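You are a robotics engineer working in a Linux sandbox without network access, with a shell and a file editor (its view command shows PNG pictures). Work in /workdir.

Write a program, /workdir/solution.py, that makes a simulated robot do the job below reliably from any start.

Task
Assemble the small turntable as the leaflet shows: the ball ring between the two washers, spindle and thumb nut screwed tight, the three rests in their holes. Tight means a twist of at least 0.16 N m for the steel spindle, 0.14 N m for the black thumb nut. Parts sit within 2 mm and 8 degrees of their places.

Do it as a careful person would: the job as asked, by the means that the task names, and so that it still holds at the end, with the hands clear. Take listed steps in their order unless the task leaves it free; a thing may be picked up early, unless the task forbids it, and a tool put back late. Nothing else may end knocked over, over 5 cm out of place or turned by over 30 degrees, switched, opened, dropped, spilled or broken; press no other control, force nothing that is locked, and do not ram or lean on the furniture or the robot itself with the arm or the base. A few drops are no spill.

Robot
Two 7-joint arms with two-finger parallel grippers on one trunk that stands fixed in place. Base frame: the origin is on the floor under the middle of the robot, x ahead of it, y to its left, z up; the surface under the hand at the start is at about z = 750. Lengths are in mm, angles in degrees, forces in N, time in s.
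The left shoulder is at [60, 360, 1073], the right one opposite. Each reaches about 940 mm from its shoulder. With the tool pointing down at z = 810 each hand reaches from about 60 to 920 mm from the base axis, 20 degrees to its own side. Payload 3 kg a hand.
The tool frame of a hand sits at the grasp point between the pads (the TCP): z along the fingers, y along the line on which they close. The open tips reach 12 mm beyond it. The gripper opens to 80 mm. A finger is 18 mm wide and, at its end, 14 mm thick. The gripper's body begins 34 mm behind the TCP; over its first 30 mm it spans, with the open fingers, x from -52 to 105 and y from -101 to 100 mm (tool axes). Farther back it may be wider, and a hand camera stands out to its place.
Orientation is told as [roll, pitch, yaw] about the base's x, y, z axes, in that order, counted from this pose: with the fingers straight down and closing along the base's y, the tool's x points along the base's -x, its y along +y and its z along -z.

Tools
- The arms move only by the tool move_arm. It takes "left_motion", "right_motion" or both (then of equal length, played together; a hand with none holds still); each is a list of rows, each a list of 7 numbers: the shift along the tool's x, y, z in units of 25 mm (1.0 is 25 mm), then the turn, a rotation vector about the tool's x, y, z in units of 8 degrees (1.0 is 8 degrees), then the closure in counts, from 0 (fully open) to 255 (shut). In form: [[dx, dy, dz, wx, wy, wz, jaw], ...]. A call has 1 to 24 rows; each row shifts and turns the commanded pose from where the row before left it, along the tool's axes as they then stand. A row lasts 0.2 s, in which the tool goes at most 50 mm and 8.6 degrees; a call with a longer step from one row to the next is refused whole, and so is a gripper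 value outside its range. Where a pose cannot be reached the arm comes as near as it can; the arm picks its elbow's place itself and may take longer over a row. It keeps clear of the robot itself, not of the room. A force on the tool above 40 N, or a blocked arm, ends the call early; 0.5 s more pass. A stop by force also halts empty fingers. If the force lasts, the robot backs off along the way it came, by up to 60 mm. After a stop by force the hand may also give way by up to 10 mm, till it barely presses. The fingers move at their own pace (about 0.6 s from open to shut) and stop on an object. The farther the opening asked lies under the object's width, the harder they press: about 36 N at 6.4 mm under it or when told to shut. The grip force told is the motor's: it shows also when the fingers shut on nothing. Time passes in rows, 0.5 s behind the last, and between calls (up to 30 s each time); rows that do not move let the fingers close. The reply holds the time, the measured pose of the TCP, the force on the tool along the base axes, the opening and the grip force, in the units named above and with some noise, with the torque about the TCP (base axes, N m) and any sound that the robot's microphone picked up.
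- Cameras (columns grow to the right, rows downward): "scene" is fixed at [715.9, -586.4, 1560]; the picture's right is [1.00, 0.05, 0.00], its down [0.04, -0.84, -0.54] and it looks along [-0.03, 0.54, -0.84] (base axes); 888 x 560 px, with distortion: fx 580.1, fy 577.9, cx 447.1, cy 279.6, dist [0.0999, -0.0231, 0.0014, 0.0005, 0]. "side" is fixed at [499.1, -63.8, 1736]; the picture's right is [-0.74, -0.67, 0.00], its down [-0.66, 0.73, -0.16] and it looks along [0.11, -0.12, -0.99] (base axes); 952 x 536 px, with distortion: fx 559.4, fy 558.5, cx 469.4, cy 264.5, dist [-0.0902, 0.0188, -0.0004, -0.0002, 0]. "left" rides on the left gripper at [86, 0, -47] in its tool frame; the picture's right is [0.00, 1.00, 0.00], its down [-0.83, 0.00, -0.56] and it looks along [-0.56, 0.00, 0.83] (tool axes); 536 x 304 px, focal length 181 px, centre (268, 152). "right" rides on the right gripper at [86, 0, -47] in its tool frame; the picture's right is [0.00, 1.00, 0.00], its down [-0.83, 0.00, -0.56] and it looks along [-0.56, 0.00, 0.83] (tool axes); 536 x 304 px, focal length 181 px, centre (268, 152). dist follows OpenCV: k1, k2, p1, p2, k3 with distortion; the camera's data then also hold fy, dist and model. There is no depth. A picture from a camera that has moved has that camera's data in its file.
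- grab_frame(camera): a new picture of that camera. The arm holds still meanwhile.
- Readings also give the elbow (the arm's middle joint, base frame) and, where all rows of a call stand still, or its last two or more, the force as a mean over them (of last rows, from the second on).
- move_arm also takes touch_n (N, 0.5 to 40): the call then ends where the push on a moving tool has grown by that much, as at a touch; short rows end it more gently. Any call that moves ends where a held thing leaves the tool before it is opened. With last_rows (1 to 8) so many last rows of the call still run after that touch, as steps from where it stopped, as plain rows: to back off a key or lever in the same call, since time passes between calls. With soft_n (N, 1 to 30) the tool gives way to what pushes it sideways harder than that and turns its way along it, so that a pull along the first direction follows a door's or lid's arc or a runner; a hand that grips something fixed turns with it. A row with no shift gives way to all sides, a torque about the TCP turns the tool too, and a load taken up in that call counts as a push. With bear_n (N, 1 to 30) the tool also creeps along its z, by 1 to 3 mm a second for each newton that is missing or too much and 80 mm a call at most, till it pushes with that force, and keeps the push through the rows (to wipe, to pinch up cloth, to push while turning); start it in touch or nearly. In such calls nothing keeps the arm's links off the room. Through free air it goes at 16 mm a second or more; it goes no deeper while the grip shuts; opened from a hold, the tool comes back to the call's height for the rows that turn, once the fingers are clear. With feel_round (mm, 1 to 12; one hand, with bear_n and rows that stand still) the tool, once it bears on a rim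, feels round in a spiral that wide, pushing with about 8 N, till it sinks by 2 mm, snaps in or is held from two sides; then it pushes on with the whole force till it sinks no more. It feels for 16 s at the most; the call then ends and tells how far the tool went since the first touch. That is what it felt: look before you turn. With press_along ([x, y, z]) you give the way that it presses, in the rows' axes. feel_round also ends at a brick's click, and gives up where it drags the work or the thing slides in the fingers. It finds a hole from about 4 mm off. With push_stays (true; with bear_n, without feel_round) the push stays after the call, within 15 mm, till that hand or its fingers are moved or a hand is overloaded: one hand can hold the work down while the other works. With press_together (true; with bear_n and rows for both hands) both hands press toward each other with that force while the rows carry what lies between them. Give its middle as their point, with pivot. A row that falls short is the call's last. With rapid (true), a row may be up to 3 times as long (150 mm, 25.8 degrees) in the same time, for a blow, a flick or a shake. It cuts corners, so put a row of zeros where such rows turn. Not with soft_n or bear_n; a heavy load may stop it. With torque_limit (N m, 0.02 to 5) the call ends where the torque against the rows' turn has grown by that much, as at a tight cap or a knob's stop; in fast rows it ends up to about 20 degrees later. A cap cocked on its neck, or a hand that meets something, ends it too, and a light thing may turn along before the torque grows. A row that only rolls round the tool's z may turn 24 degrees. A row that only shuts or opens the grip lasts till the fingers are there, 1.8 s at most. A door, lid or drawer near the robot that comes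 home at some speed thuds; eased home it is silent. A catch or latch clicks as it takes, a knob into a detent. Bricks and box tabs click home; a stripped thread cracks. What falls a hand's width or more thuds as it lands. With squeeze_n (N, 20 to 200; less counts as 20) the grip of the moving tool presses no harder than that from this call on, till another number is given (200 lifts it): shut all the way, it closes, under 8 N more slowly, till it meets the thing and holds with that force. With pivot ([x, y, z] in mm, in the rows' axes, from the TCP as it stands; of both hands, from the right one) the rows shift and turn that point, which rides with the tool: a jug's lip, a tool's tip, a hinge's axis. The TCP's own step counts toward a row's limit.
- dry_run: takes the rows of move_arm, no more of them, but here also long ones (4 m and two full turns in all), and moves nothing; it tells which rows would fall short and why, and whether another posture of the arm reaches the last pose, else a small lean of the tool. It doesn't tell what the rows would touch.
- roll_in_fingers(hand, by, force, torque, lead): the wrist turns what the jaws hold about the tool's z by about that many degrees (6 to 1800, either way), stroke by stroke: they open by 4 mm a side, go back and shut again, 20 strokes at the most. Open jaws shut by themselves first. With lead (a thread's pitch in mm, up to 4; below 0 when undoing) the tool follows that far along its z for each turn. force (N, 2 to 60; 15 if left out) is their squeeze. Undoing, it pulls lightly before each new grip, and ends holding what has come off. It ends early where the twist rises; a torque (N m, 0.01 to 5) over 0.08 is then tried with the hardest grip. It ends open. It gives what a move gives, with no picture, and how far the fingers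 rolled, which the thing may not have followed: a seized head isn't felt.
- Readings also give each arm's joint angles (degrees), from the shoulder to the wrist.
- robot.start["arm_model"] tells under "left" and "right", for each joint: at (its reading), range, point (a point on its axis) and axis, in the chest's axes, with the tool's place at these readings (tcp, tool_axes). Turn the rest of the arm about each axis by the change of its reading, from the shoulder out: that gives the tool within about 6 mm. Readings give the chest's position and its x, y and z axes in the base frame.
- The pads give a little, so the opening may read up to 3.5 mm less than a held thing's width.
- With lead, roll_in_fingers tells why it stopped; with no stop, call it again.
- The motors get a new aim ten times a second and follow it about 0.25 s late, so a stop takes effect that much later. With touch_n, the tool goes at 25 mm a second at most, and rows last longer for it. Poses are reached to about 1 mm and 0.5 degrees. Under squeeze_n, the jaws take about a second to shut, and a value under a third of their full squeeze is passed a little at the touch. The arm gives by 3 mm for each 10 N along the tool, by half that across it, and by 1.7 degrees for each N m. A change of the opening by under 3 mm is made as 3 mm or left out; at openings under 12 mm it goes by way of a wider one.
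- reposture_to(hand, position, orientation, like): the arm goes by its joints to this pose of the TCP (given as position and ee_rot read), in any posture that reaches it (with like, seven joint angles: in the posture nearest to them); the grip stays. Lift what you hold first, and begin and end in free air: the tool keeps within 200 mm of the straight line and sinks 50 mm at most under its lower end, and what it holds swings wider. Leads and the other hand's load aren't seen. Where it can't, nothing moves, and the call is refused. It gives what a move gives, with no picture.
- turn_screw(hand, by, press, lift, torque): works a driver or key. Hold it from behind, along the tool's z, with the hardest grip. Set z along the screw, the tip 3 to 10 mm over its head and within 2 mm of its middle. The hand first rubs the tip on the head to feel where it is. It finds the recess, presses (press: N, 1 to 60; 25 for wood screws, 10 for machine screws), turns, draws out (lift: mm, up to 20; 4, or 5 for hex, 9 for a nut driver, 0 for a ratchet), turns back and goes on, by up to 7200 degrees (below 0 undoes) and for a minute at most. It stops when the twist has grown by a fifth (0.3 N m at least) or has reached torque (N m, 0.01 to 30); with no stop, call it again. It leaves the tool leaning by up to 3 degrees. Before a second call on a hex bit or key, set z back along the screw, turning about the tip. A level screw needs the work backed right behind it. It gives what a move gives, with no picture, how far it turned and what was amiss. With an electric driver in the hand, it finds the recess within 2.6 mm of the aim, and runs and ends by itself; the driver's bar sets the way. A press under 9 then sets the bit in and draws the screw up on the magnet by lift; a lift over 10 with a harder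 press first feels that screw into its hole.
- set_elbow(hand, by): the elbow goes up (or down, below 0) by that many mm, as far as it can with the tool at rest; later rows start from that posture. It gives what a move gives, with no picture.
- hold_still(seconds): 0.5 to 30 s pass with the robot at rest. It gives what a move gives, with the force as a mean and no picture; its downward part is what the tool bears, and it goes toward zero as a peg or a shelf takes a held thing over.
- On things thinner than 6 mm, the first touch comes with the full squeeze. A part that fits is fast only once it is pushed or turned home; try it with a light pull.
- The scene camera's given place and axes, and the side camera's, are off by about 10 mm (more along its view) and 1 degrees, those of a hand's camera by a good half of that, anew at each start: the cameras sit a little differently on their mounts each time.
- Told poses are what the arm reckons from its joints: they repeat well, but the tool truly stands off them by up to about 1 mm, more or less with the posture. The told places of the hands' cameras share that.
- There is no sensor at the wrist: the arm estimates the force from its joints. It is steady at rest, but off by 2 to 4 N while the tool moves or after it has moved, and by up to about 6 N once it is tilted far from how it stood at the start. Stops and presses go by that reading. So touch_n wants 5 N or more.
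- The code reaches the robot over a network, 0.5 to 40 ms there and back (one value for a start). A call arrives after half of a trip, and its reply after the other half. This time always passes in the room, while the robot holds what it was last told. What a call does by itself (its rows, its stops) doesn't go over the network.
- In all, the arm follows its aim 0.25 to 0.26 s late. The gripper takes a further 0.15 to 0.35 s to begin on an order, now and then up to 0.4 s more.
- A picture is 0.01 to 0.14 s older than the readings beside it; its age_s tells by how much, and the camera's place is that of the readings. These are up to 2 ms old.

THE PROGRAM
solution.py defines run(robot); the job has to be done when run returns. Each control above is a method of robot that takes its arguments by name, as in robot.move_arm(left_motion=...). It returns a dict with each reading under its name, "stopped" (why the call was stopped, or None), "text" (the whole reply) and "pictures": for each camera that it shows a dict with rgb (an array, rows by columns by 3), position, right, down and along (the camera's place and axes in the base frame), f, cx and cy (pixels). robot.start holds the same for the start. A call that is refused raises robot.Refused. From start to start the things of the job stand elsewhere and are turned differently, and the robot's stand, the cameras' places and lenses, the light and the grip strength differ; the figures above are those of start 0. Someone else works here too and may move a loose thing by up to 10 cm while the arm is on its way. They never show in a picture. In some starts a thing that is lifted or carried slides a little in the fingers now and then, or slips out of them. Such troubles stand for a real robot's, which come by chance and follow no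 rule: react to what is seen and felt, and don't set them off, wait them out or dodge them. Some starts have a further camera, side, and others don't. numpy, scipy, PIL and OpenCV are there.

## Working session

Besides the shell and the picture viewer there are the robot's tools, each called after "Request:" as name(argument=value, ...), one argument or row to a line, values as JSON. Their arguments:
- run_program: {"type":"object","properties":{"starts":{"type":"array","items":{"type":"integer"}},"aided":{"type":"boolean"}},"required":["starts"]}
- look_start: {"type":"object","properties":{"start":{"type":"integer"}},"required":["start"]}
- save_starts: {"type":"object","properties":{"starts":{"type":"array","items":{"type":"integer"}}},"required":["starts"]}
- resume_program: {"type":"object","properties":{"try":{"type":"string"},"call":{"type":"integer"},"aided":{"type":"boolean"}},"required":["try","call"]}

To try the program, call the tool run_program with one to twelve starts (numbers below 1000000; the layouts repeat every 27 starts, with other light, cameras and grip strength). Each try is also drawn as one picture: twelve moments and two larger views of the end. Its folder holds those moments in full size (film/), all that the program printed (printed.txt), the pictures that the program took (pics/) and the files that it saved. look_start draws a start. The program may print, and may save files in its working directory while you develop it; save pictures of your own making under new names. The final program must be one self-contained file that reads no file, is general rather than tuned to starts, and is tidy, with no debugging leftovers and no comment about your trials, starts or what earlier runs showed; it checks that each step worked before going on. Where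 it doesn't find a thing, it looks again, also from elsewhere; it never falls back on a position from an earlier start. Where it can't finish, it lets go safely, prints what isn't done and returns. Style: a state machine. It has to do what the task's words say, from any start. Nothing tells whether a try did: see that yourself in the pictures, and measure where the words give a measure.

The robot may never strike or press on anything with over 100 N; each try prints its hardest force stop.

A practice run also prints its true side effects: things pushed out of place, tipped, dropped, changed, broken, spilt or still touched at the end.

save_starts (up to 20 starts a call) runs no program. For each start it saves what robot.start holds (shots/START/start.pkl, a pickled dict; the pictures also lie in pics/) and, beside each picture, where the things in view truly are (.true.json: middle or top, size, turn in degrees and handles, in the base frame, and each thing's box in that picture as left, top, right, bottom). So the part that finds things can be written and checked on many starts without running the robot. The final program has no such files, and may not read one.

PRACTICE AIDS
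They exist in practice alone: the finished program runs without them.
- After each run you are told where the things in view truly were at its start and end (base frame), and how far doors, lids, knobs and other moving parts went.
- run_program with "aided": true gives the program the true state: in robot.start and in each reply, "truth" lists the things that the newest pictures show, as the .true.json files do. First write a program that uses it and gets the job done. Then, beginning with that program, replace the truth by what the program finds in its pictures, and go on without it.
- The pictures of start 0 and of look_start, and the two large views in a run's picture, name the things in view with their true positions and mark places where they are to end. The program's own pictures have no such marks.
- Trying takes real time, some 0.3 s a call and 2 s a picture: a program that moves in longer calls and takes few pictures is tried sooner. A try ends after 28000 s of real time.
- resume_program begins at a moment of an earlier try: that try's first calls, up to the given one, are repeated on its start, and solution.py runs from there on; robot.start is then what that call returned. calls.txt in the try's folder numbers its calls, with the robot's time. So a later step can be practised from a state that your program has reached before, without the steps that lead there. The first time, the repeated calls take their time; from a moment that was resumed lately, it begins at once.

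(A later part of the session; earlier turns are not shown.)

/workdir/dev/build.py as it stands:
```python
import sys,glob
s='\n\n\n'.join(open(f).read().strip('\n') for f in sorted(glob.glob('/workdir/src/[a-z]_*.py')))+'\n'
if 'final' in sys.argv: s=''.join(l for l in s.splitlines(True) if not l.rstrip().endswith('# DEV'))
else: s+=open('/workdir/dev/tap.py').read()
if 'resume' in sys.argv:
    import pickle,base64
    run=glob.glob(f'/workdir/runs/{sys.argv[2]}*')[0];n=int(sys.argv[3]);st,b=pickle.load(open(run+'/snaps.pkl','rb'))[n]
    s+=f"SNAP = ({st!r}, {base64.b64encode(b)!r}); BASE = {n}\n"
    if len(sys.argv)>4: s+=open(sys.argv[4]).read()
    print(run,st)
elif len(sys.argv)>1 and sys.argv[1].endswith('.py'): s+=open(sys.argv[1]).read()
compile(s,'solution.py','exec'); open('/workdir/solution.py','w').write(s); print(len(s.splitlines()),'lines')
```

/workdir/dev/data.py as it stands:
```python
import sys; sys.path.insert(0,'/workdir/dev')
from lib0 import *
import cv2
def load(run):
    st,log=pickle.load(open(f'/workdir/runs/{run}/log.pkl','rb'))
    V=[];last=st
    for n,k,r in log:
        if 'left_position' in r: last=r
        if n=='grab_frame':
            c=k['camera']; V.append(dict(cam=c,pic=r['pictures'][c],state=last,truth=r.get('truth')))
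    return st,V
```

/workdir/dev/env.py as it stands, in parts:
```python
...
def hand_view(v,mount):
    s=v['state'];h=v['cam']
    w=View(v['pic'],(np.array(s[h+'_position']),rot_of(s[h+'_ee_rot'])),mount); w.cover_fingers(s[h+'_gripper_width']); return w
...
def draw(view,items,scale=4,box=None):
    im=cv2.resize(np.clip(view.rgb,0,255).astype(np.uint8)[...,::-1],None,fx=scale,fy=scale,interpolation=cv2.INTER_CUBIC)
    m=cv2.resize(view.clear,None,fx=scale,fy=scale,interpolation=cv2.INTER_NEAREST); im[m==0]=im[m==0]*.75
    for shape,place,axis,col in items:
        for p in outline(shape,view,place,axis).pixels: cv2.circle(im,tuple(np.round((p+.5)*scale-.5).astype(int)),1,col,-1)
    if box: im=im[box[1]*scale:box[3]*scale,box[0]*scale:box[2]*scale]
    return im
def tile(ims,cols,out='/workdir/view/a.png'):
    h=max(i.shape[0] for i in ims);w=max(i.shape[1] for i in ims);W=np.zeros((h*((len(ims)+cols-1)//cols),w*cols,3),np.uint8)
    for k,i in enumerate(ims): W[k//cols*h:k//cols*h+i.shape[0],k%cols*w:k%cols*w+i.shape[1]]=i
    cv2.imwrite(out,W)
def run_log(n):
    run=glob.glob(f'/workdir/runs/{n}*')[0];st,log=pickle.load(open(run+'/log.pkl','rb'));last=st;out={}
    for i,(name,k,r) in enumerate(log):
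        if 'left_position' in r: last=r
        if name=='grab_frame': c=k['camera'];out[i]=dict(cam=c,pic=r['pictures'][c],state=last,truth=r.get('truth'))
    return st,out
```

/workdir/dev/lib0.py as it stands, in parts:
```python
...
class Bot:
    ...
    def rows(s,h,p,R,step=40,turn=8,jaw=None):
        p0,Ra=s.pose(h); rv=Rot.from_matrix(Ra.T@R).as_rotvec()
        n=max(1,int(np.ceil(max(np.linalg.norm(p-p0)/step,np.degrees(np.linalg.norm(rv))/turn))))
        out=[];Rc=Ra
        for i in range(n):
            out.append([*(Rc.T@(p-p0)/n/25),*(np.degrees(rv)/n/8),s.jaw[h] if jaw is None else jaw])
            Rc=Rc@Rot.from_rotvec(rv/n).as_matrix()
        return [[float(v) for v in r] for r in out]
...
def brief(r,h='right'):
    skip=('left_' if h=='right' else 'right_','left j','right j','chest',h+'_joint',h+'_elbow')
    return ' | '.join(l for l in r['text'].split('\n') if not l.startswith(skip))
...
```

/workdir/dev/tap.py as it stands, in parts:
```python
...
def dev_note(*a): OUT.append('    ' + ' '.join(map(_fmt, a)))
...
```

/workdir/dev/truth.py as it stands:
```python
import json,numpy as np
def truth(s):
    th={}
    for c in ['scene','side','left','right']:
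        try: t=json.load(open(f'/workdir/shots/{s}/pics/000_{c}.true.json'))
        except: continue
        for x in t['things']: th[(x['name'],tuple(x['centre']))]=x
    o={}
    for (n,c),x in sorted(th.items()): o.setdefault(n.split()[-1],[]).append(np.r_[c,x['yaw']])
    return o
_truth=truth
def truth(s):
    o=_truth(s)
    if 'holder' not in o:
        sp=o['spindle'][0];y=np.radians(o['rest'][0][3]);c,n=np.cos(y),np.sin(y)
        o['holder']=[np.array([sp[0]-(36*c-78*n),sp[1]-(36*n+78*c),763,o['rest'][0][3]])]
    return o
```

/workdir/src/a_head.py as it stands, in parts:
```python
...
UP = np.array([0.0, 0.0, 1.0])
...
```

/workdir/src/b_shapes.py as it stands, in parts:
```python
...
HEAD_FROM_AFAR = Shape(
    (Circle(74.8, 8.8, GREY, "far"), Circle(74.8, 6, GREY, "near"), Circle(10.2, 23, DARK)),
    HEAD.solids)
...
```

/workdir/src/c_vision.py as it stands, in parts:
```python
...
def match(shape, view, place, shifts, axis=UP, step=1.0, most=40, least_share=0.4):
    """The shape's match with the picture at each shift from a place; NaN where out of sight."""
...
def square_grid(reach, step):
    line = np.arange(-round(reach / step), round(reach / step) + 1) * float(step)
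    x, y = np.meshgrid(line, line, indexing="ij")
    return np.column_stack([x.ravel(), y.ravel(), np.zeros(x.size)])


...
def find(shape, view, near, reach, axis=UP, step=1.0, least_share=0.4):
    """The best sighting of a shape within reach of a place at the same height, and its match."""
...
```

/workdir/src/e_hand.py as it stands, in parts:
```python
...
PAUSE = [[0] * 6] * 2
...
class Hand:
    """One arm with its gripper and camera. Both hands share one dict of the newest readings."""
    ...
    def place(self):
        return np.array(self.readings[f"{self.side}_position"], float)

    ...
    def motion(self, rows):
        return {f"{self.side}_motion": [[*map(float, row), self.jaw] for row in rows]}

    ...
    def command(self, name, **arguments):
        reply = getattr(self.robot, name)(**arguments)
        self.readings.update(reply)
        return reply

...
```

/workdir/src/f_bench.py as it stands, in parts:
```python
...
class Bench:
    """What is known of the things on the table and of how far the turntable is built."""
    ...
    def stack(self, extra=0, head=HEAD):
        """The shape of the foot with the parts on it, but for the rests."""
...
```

View /workdir/runs/031_start8/film.png

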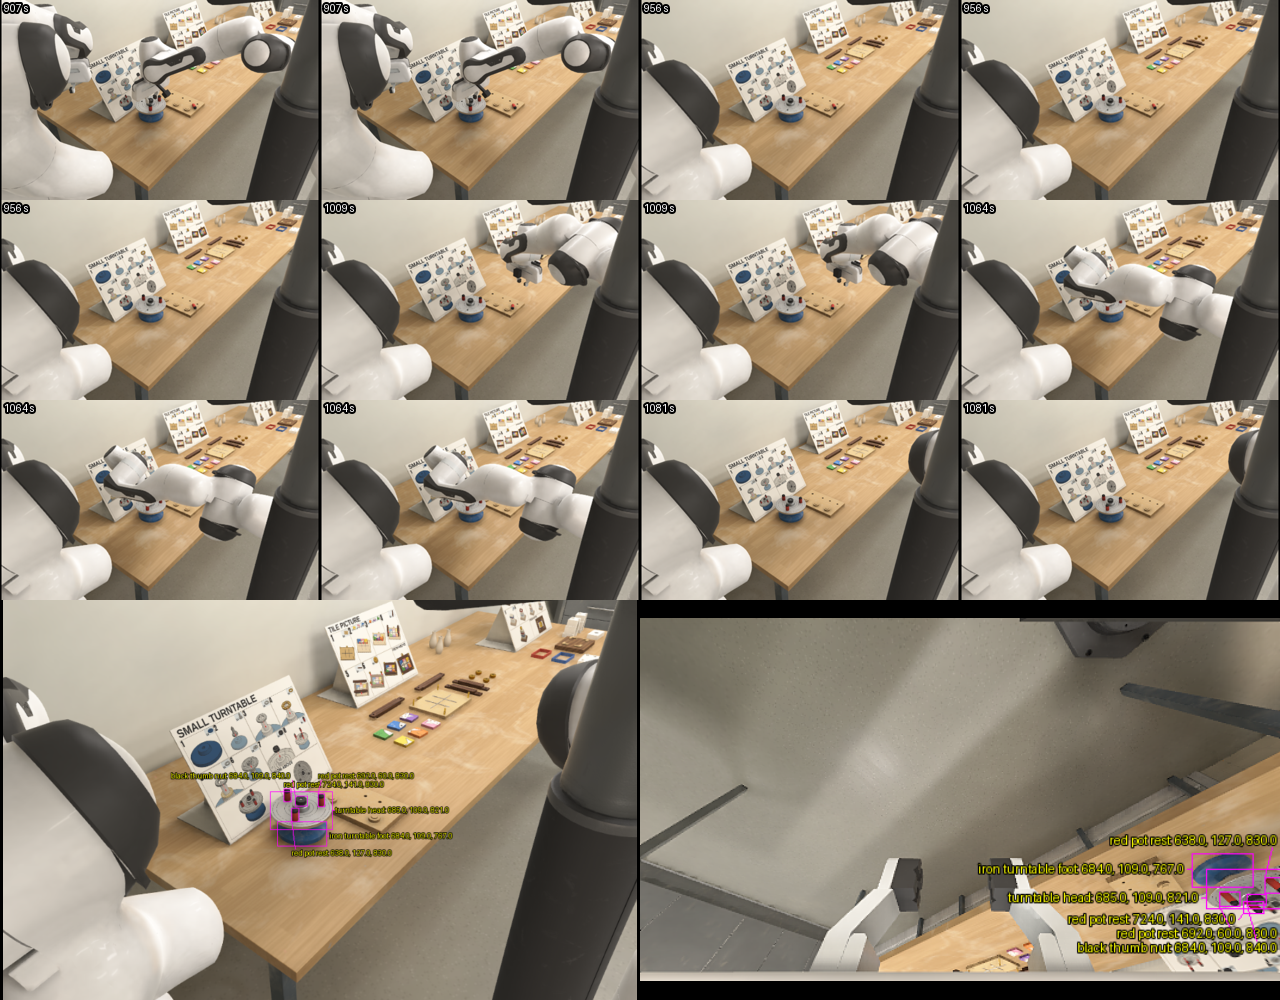

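```bash
cd /workdir; cat > dev/x_slips.py <<'E'
SLIP = {}
_play = Hand.play
def _hook(job, state):
    if not SLIP:
        rng = np.random.default_rng(int(abs(job.hands[0].place[0]) * 10) + SEED)
        SLIP.update({k: int(rng.integers(6, 36)) for k in DROPS}); dev_note('SLIPS', dict(SLIP))
    SLIP['job'] = job
HOOK = _hook
def play(self, rows, **options):
    job = SLIP.get('job'); k = job and job.bench.done
    if self.held and SLIP.get(k) and not job.placed and not options:
        n = SLIP[k]
        if n <= len(rows) and n <= 20:
            SLIP[k] = 0
            m = self.motion(rows[:n + 2] + PAUSE + PAUSE); r = m[f'{self.side}_motion']
            for row in r[max(n - 2, 0):]: row[6] = 255 * (1 - (self.width + 7) / 80)
            self.command('move_arm', **m); self.jaw = r[-1][6]
            dev_note('INJECTED'); raise Dropped
        SLIP[k] = max(n - len(rows), 1)
    return _play(self, rows, **options)
Hand.play = play
SEED, DROPS = 0, range(9)
E
python dev/build.py dev/x_slips.py
```

```text
1939 lines
```

Request:
run_program(
  starts=[0,3,11],
  aided=true,
)

```text
start 0: the program ran to its end; ended at 1203 s after 401 calls; force stops 0; side effects: none; picture: runs/032_start0/film.png
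truly, at the start (base frame, mm): iron turntable foot middle [649.0, -69.0, 767.0], turned -65.0 degrees; steel washer middle [711.0, -266.0, 776.0], turned -32.0 degrees; brass ball ring middle [784.0, -151.0, 777.0], turned -32.0 degrees; steel washer middle [748.0, -209.0, 776.0], turned -32.0 degrees; turntable head middle [499.0, 68.0, 761.0], turned -60.0 degrees; red pot rest middle [816.0, -240.0, 777.0], turned -32.0 degrees; red pot rest middle [791.0, -279.0, 777.0], turned -32.0 degrees; red pot rest middle [766.0, -318.0, 777.0], turned -32.0 degrees; steel spindle middle [852.0, -183.0, 791.0], turned 148.0 degrees; black thumb nut middle [475.0, -189.0, 755.0], turned -68.0 degrees; small turntable leaflet middle [850.0, 74.0, 883.0], turned -39.0 degrees; parts holder middle [780.0, -229.0, 763.0], turned -32.0 degrees
truly, at the end (base frame, mm): iron turntable foot middle [647.0, -71.0, 767.0], turned -70.0 degrees; steel washer middle [647.0, -71.0, 808.0], turned -18.0 degrees; brass ball ring middle [647.0, -71.0, 803.0], turned 9.0 degrees; steel washer middle [647.0, -71.0, 798.0], turned -24.0 degrees; turntable head middle [647.0, -71.0, 821.0], turned -75.0 degrees; red pot rest middle [890.0, -178.0, 774.0], turned -175.0 degrees; red pot rest middle [696.0, -58.0, 830.0], turned -18.0 degrees; red pot rest middle [612.0, -35.0, 830.0], turned -42.0 degrees; steel spindle middle [647.0, -71.0, 809.0], turned 173.0 degrees; black thumb nut middle [647.0, -71.0, 840.0], turned -67.0 degrees; door middle [475.0, 899.0, 999.0], turned to 0.0 degrees (shut 0.0, open 100.0)
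truly, parts that move: door turns from 0 (shut) to 100 (open) degrees: 0 at the start, 0 to 0 on the way, 0 at the end
The spindle has slipped out of the fingers.
The spindle is tight: the twist rose to 0.28 N m.
The washer has slipped out of the fingers.
The ring has slipped out of the fingers.
The washer has slipped out of the fingers.
The nut has slipped out of the fingers.
The nut is tight: the twist rose to 0.26 N m.
The rest has slipped out of the fingers.
The rest has slipped out of the fingers.
The rest has slipped out of the fingers.
Not finished: PLAN was tried 10 times. Still to fit: rest.

start 3: the program ran to its end; ended at 1004 s after 434 calls; force stops 0; side effects: none; picture: runs/032_start3/film.png
truly, at the start (base frame, mm): iron turntable foot middle [535.0, 29.0, 767.0], turned -20.0 degrees; steel washer middle [659.0, -72.0, 776.0], turned -80.0 degrees; brass ball ring middle [793.0, -48.0, 777.0], turned -80.0 degrees; steel washer middle [726.0, -60.0, 776.0], turned -80.0 degrees; turntable head middle [586.0, 228.0, 761.0], turned -42.0 degrees; red pot rest middle [749.0, -131.0, 777.0], turned -80.0 degrees; red pot rest middle [703.0, -139.0, 777.0], turned -80.0 degrees; red pot rest middle [658.0, -147.0, 777.0], turned -80.0 degrees; steel spindle middle [816.0, -119.0, 791.0], turned 100.0 degrees; black thumb nut middle [408.0, 69.0, 755.0], turned 58.0 degrees; small turntable leaflet middle [846.0, 301.0, 883.0], turned -46.0 degrees
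truly, at the end (base frame, mm): iron turntable foot middle [533.0, 29.0, 767.0], turned -22.0 degrees; steel washer middle [533.0, 29.0, 798.0], turned 111.0 degrees; brass ball ring middle [533.0, 30.0, 803.0], turned 57.0 degrees; steel washer middle [535.0, 32.0, 832.0], turned -68.0 degrees; turntable head middle [586.0, 228.0, 761.0], turned -42.0 degrees; red pot rest middle [749.0, -131.0, 777.0], turned -80.0 degrees; red pot rest middle [703.0, -139.0, 777.0], turned -80.0 degrees; red pot rest middle [658.0, -147.0, 777.0], turned -80.0 degrees; steel spindle middle [533.0, 29.0, 809.0], turned -144.0 degrees; black thumb nut middle [408.0, 69.0, 755.0], turned 58.0 degrees
The spindle has slipped out of the fingers.
The spindle is tight: the twist rose to 0.28 N m.
The washer has slipped out of the fingers.
The ring has slipped out of the fingers.
The washer has slipped out of the fingers.
Not finished: the washer is nowhere to be seen. Still to fit: washer, head, nut, rest, rest, rest.

start 11: the program ran to its end; ended at 1465 s after 686 calls; force stops 0; side effects: none; picture: runs/032_start11/film.png
truly, at the start (base frame, mm): iron turntable foot middle [588.0, 113.0, 767.0], turned 127.0 degrees; steel washer middle [665.0, -146.0, 776.0], turned -13.0 degrees; brass ball ring middle [695.0, -14.0, 777.0], turned -13.0 degrees; steel washer middle [680.0, -80.0, 776.0], turned -13.0 degrees; turntable head middle [500.0, 293.0, 761.0], turned 119.0 degrees; red pot rest middle [754.0, -87.0, 777.0], turned -13.0 degrees; red pot rest middle [744.0, -131.0, 777.0], turned -13.0 degrees; red pot rest middle [734.0, -176.0, 777.0], turned -13.0 degrees; steel spindle middle [769.0, -20.0, 791.0], turned 167.0 degrees; black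 thumb nut middle [466.0, 38.0, 755.0], turned -24.0 degrees; parts holder middle [717.0, -88.0, 763.0], turned -13.0 degrees; small turntable leaflet middle [876.0, 151.0, 883.0], turned -48.0 degrees
truly, at the end (base frame, mm): iron turntable foot middle [588.0, 113.0, 767.0], turned 127.0 degrees; turntable head middle [588.0, 113.0, 821.0], turned 104.0 degrees; red pot rest middle [602.0, 161.0, 830.0], turned -1.0 degrees; red pot rest middle [526.0, 37.0, 758.0], turned -29.0 degrees; red pot rest middle [622.0, 77.0, 830.0], turned -44.0 degrees; black thumb nut middle [588.0, 113.0, 840.0], turned -9.0 degrees
The spindle has slipped out of the fingers.
The spindle is tight: the twist rose to 0.28 N m.
The ring has slipped out of the fingers.
The washer has slipped out of the fingers.
The washer has slipped out of the fingers.
The washer has slipped out of the fingers.
The washer has slipped out of the fingers.
The head has slipped out of the fingers.
The nut has slipped out of the fingers.
The nut is tight: the twist rose to 0.26 N m.
The rest has slipped out of the fingers.
The rest has slipped out of the fingers.
Not finished: CALIBRATE was tried 10 times. Still to fit: rest.
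```

```bash
cd /workdir; cat > dev/brief.sh <<'E'
#!/bin/bash
# brief.sh RUN [from-regex]: compact state trace
grep -v "^    \(dry\|cal\|stock\|hole\|part\|entry\|roll\|stack\|held\|SOUND\|mount\|survey\|leaflet\|INJ\)" /workdir/runs/$1*/notes.txt | sed 's/foot\[[^]]*\]t0//; s/stopped in row.*//; s/\.\([0-9]\)[0-9]/.\1/g; s/  */ /g' | cut -c1-${W:-150}
E
chmod +x dev/brief.sh; dev/brief.sh 032_start0 | grep -n "" | grep "plan\|hunt\|truth\|goal\|early\|BLOCK\|turn\|stray\|PLAN" | awk -F: '$1<60 || $1>195' | cut -d: -f2- | tail -62
```

```text
#14 t32 0 spindle PLAN spindle[852, -183, 791]t0
 plan 25.2 ([ 852.6 -182.2 798. ] 0.0 15) (right 36.0 41 None)
 goal 6.0 ([648.9 -69.2 825.3 ] 30.0 15.0) None
#43 t198 1 washer PLAN washer[711, -266, 776]t0 washer[748, -209, 776]t0
 plan 48.6 ([ 749.6 -209.7 780. ] 15.0 0) (right 56.0 2 None)
 goal 37.1 ([646.8 -70.8 810. ] 30.0 -0.0) None
#74 t248 2 ring PLAN ring[784, -151, 777]t0
 plan 46.8 ([ 779.3 -153.1 780. ] 15.0 0) (right 56.0 3 None)
 goal 33.6 ([646.5 -71.1 813.2 ] 30.0 0.2) None
 hunt (([ 715.6 -142.1 750.1] 0.0 0.6) ([ 707.8 -144.2 759.1] 0.0 0.3) ([715.5 60.3 765.0] 43.4 0.3) ([ 718.3 -146.1 778.8] 49.1 0.2) ([630.2 -64.0 82
 hunt (([ 715.4 -142.4 750.1] 0.0 0.6) ([648.1 -78.6 776.0] 38.2 0.2) ([640.4 -71.7 769.3] 37.6 0.2) ([ 725.9 -159.1 777.5] 52.4 0.2) ([641.9 -68.5 82
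 truth ring[716, -142, 753]t180
#108 t312 2 ring PLAN ring[716, -142, 753]t180
 plan 50.5 ([ 715.4 -142.4 763.1] 143.0 0) (right 56.0 3 None)
 stray 0.8
 goal 27.1 ([646.4 -71.2 813.0] 30.0 0.2) None
#383 t1132 8 rest PLAN rest[890, -178, 774]t90 rest[696, -58, 830]t0 rest[612, -35, 830]t0
 plan inf None None
 hunt (([ 888.3 -157.8 773.5] 90.0 0.8) ([ 891.6 -199.8 773.8] 90.0 0.6) ([ 899.3 -164.6 759.1] 61.0 0.2) ([ 895.4 -196.8 773.6 ] 90.0 0.2) ([ 889.2 -
 truth rest[890, -178, 774]t90 rest[696, -58, 830]t0 rest[612, -35, 830]t0
#391 t1162 8 rest PLAN rest[890, -178, 774]t90 rest[696, -58, 830]t0 rest[612, -35, 830]t0
 plan inf None None
 hunt (([ 888.5 -157.8 773.5] 90.0 0.8) ([ 891.9 -199.4 773.4] 90.0 0.6) ([ 897.5 -165.1 748.7] 24.6 0.2) ([ 884.9 -187.8 769.3] 90.0 0.1))
 truth rest[890, -178, 774]t90 rest[696, -58, 830]t0 rest[612, -35, 830]t0
```

```bash
cd /workdir; W=230 dev/brief.sh 032_start3 | tail -42 | grep -v "^#.*\(APPROACH\|HUNT\)"| head -34
```

```text
#300 t712 2 ring GRASP ring[672, -28, 763]t148
 grasp [ 0.2 0.3 -0.5] 38.0 32.1
#306 t720 2 ring ALIGN 
 goal 37.3 ([532.3 28.9 814.4] 45.0 23.0) None
#310 t727 2 ring SEAT ring[533, 29, 872]t179
 seat 10.1
#317 t738 2 ring PRESS 
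 press 0.5 23.9 [0.4 0.5 0.5 ] 
#325 t754 2 ring INSPECT ring[533, 30, 803]t180
#328 t759 3 washer PLAN washer[533, 29, 798]t180 washer[726, -60, 776]t0
 plan 42.6 ([727.8 -60.5 780. ] 45.0 0) (right 56.0 2 None)
#334 t767 3 washer GRASP washer[533, 29, 798]t180 washer[726, -60, 776]t0
 grasp [-0.4 -0.2 -0.3 ] 38.7 32.0
#338 t773 3 washer ALIGN 
 goal 30.7 ([532.8 29.0 817.7 ] 45.0 -0.0) None
#342 t779 3 washer SEAT washer[533, 29, 798]t180 washer[534, 29, 871]t0
#345 t784 3 washer RECOVER 
 DROPPED [532.3 29.1 842.9] None
#346 t785 3 washer PRESS 
 press 28.9 23.7 [ 0.3 -0.6 28.9 ] 
#355 t800 3 washer PRESS 
 press 29.0 23.7 [-0.1 0.3 29. ] 
 hunt (([534.1 30.8 830.3] 38.8 0.3) ([537.3 31.8 778.2] 15.5 0.3) ([523.8 15.9 792.0] 48.4 0.2) ([530.2 25.2 785.8] 0.0 0.2) ([535.8 28.8 789.4] 0.0 0.2))
 truth washer[533, 29, 798]t180 washer[535, 32, 832]t39
 hunt (([591.5 145.9 759.5 ] 39.9 0.3) ([537.7 25.7 771.7] 34.2 0.2) ([492.2 22.8 771.2] 29.1 0.2) ([540.2 26.7 779.3] 0.0 0.2) ([542.3 15.7 793.4] 32.9 0.1))
 hunt (([533.5 30.4 829.8] 37.8 0.4) ([716.9 308.6 759.6] 40.0 0.2) ([532.5 18.7 774.9] 0.0 0.2) ([531.3 28.0 787.1] 0.0 0.2) ([537.5 43.3 797.0] 48.1 0.1))
 truth washer[533, 29, 798]t180 washer[535, 32, 832]t39
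 hunt (([533.0 31.2 830.1] 39.0 0.3) ([535.0 15.2 785.0] 0.0 0.2) ([714.5 324.1 751.2] 43.3 0.2) ([526.4 21.4 786.9] 40.4 0.2) ([707.8 336.8 755.1] 41.0 0.2))
 hunt (([534.5 30.5 830.2] 38.9 0.3) ([538.9 30.6 780.7] 0.0 0.2) ([524.8 30.5 785.4] 50.3 0.2) ([529.1 13.0 794.9] 47.9 0.2) ([546.9 17.9 792.9] 49.3 0.2))
 truth washer[533, 29, 798]t180 washer[535, 32, 832]t39
 hunt (([533.7 30.6 829.8] 39.4 0.2) ([531.4 19.1 781.3] 0.0 0.2) ([536.4 35.2 779.8] 52.7 0.2) ([517.2 27.9 792.8] 37.6 0.1) ([521.4 18.2 806.1] 53.7 0.1))
 truth washer[533, 29, 798]t180 washer[535, 32, 832]t39
 hunt (([470.8 13.0 751.0] 45.7 0.2) ([484.6 -4.6 744.5] 52.1 0.1) ([489.2 30.2 746.8 ] 0.0 0.1) ([317.2 190.3 752.3] 37.0 0.1) ([480.5 28.8 757.1 ] 15.9 0.1))
 truth washer[533, 29, 798]t180 washer[535, 32, 832]t39
```

```bash
cd /workdir; W=170 dev/brief.sh 032_start11 | tail -62 | head -34; grep -A6 "CALIBRATE" runs/032_start11/notes.txt | tail -22 | cut -c1-150
```

```text
 found [754.9 -87.9 777.0] [-0. 0. 1.]
#492 t1140 6 rest PLAN rest[755, -88, 777]t0 rest[745, -132, 777]t0 rest[734, -177, 777]t0
 plan 15.3 ([754.9 -87.9 788.0] 35.5 0) (right 32.0 31 1)
#493 t1152 6 rest APPROACH 
 stray 0.9
#497 t1169 6 rest GRASP rest[755, -88, 777]t0 rest[745, -132, 777]t0 rest[734, -177, 777]t0
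 grasp [0.9 0.4 0.1] 15.2 24.1
#502 t1176 6 rest ALIGN 
 goal 1.8 ([603.1 161.6 841.1] 45.0 -0.1) 1
#506 t1182 6 rest SEAT rest[603, 161, 875]t0 rest[745, -132, 777]t0 rest[734, -177, 777]t0
 seat True [ 0.5 0.4 -0.8] (0.3 -0.5 7.5) None
#512 t1192 6 rest INSPECT rest[602, 161, 830]t0 rest[745, -132, 777]t0 rest[734, -177, 777]t0
 inspect [-0.0 0.4 0.0] 0.7 1.0
#515 t1194 7 rest PLAN rest[602, 161, 830]t0 rest[745, -132, 777]t0 rest[734, -177, 777]t0
 plan 27.1 ([ 746.0 -133.6 782. ] 30.0 0) (right 32.0 25 0)
#515 t1194 7 rest APPROACH 
#519 t1203 7 rest GRASP rest[602, 161, 830]t0 rest[745, -132, 777]t0 rest[734, -177, 777]t0
 grasp [-0.0 -0.4 0.6 ] 15.2 24.3
#526 t1212 7 rest ALIGN 
 goal 13.1 ([620.8 76.5 835.6 ] -15.0 0.1) 0
#528 t1217 7 rest RECOVER 
 DROPPED [649.5 28.1 900.6] None
#529 t1218 7 rest HUNT 
 hunt (([536.2 55.1 757.1] 90.0 0.7) ([515.7 18.3 757. ] 90.0 0.5) ([602.5 161.5 809.8] 0.0 0.5) ([602.1 161.2 810.3] 0.0 0.3) ([631.2 177.8 813.8] 46.1 0.2))
 hunt (([536.3 55.0 757.1] 90.0 0.8) ([515.9 17.9 757.2] 90.0 0.5) ([512.4 28.3 752.0] 62.4 0.1) ([582.1 136.9 842.1] 90.0 0.1))
 truth rest[602, 161, 830]t0 rest[526, 37, 758]t90 rest[734, -177, 777]t0
 found [526.6 37.5 757.1] [-0.4 -0.8 -0. ]
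#542 t1251 7 rest PLAN rest[602, 161, 830]t0 rest[526, 37, 758]t90 rest[734, -177, 777]t0
 plan 26.9 ([ 735.8 -179. 782. ] 15.0 0) (right 32.0 25 0)
#546 t1267 7 rest APPROACH 
#550 t1280 7 rest GRASP rest[602, 161, 830]t0 rest[526, 37, 758]t90 rest[734, -177, 777]t0
 grasp [-0.1 -0.2 0.6 ] 15.2 24.0
#555 t1287 7 rest ALIGN 
 goal 13.1 ([620.9 76.5 835.6 ] -15.0 -0.1) 0
    survey ((3.44 [582.  96. 750.]) (3.27 [585. 117. 750.]))
#639 t1393 8 rest CALIBRATE 
    cal [533.85  52.05 750.  ] 0.04 -0.05
#641 t1396 8 rest SURVEY 
    survey ((3.42 [585. 102. 750.]) (3.25 [585. 117. 750.]))
#648 t1406 8 rest CALIBRATE 
    cal [535.15  53.71 750.  ] 0.02 -0.05
#650 t1409 8 rest SURVEY 
    survey ((3.63 [585. 105. 750.]) (3.44 [582. 117. 750.]))
#657 t1420 8 rest CALIBRATE 
    cal [537.1   54.26 750.  ] 0.04 -0.04
#659 t1422 8 rest SURVEY 
    survey ((3.60 [585. 105. 750.]) (3.42 [585. 114. 750.]))
#666 t1434 8 rest CALIBRATE 
    cal [538.7   54.22 750.  ] 0.03 -0.04
#668 t1437 8 rest SURVEY 
    survey ((3.50 [585.  93. 750.]) (3.33 [585. 117. 750.]))
#675 t1447 8 rest CALIBRATE 
    cal [535.72  54.53 750.  ] 0.03 -0.07
#677 t1450 8 rest SURVEY 
    survey ((3.39 [585.  99. 750.]) (3.22 [585. 117. 750.]))
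#684 t1461 8 rest GIVE_UP foot[588, 113, 767]t0 rest[602, 161, 830]t0 rest[526, 37, 758]t90 rest[622, 77, 830]t0
```

```bash
cd /workdir; W=170 dev/brief.sh 032_start11 | tail -26 | head -10; python - <<'E'
exec(open('/workdir/dev/env.py').read())
st,v=run_log('032_start11')
ks=[k for k in v if k>570][:2]; print([(k,v[k]['cam'],v[k]['state']['left_position'],v[k]['state']['left_ee_rot']) for k in ks])
b=Bench();b.done=8;b.foot=np.array([588.,113,750])
tile([draw(hand_view(v[k],np.zeros(6)),[(b.stack(),b.foot,UP,(0,0,255))],1.5 and 1) for k in ks if v[k]['cam'] in('left','right')],2)
E
```

```text
#571 t1310 7 rest INSPECT rest[602, 161, 830]t0 rest[526, 37, 758]t90 rest[622, 77, 830]t0
 inspect [0.1 0.0 0.0] 0.4 0.9
#574 t1315 8 rest PLAN rest[602, 161, 830]t0 rest[526, 37, 758]t90 rest[622, 77, 830]t0
 plan 257.6 ([524.2 33.1 766.1] -118.8 -30) (left 32.0 25 2)
 head turn 0
#594 t1328 8 rest CALIBRATE 
#596 t1332 8 rest SURVEY 
#603 t1341 8 rest CALIBRATE 
#605 t1345 8 rest SURVEY 
#612 t1354 8 rest CALIBRATE 
[(573, 'right', [290.2, 589.7, 1070.1], [0.0, 0.0, 0.0]), (595, 'left', [523.5, 106.1, 890.2], [0.2, 0.1, 45.1])]
```

View /workdir/view/a.png

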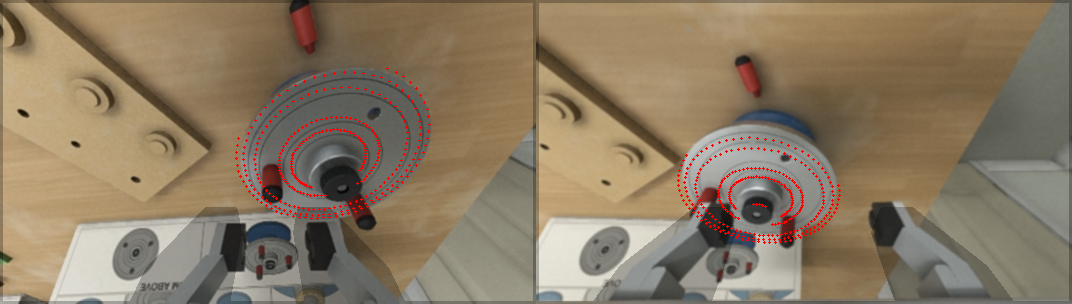

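```bash
cd /workdir; grep -A3 "^#594" runs/032_start11/notes.txt | cut -c1-200; python - <<'E'
exec(open('/workdir/dev/env.py').read())
st,v=run_log('032_start11')
b=Bench();b.done=8;b.foot=np.array([588.,113,750])
w=hand_view(v[595],np.zeros(6))
for step in(2,1.5,1):
    sh=square_grid(50,step);sc=match(b.stack(),w,b.foot,sh,UP,step)
    near=np.linalg.norm(sh,axis=1)<12
    print(step,np.nanmax(sc),sh[np.nanargmax(sc)],np.nanmax(sc[near]),sh[near][np.nanargmax(sc[near])],np.isnan(sc).mean())
    print(find(b.stack(),w,b.foot,50,step=step))
print(find(b.stack(0,HEAD_FROM_AFAR),w,b.foot,50,step=2))
E
```

```text
#594 t1328 8 rest CALIBRATE 
    cal [555.85  97.7  750.  ] 0.09 -0.07
#596 t1332 8 rest SURVEY 
    survey ((3.38 [585.  99. 750.]) (3.22 [585. 117. 750.]))
2 -0.04574448385356385 [ -8. -10.   0.] -0.05672033084845691 [ -6. -10.   0.] 0.0
(Sighting(place=array([581.58, 102.89, 750.  ]), axis=array([-0.,  0.,  1.]), quality=0.19377162629757785), -0.05346861592045537)
1.5 -0.057711632835943966 [ 30. -48.   0.] -0.06072375178337097 [-4.5 -9.   0. ] 0.0
(Sighting(place=array([618.52,  65.23, 750.  ]), axis=array([-0.,  0.,  1.]), quality=0.07279693486590039), -0.0715278249208619)
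1 -0.04574448385356385 [ -8. -10.   0.] -0.0540009617805481 [-5. -9.  0.] 0.0
(Sighting(place=array([581.58, 102.89, 750.  ]), axis=array([-0.,  0.,  1.]), quality=0.19377162629757785), -0.05346861592045537)
(Sighting(place=array([583.32, 103.13, 750.  ]), axis=array([0., 0., 1.]), quality=0.3492063492063492), 0.5778446713009396)
```

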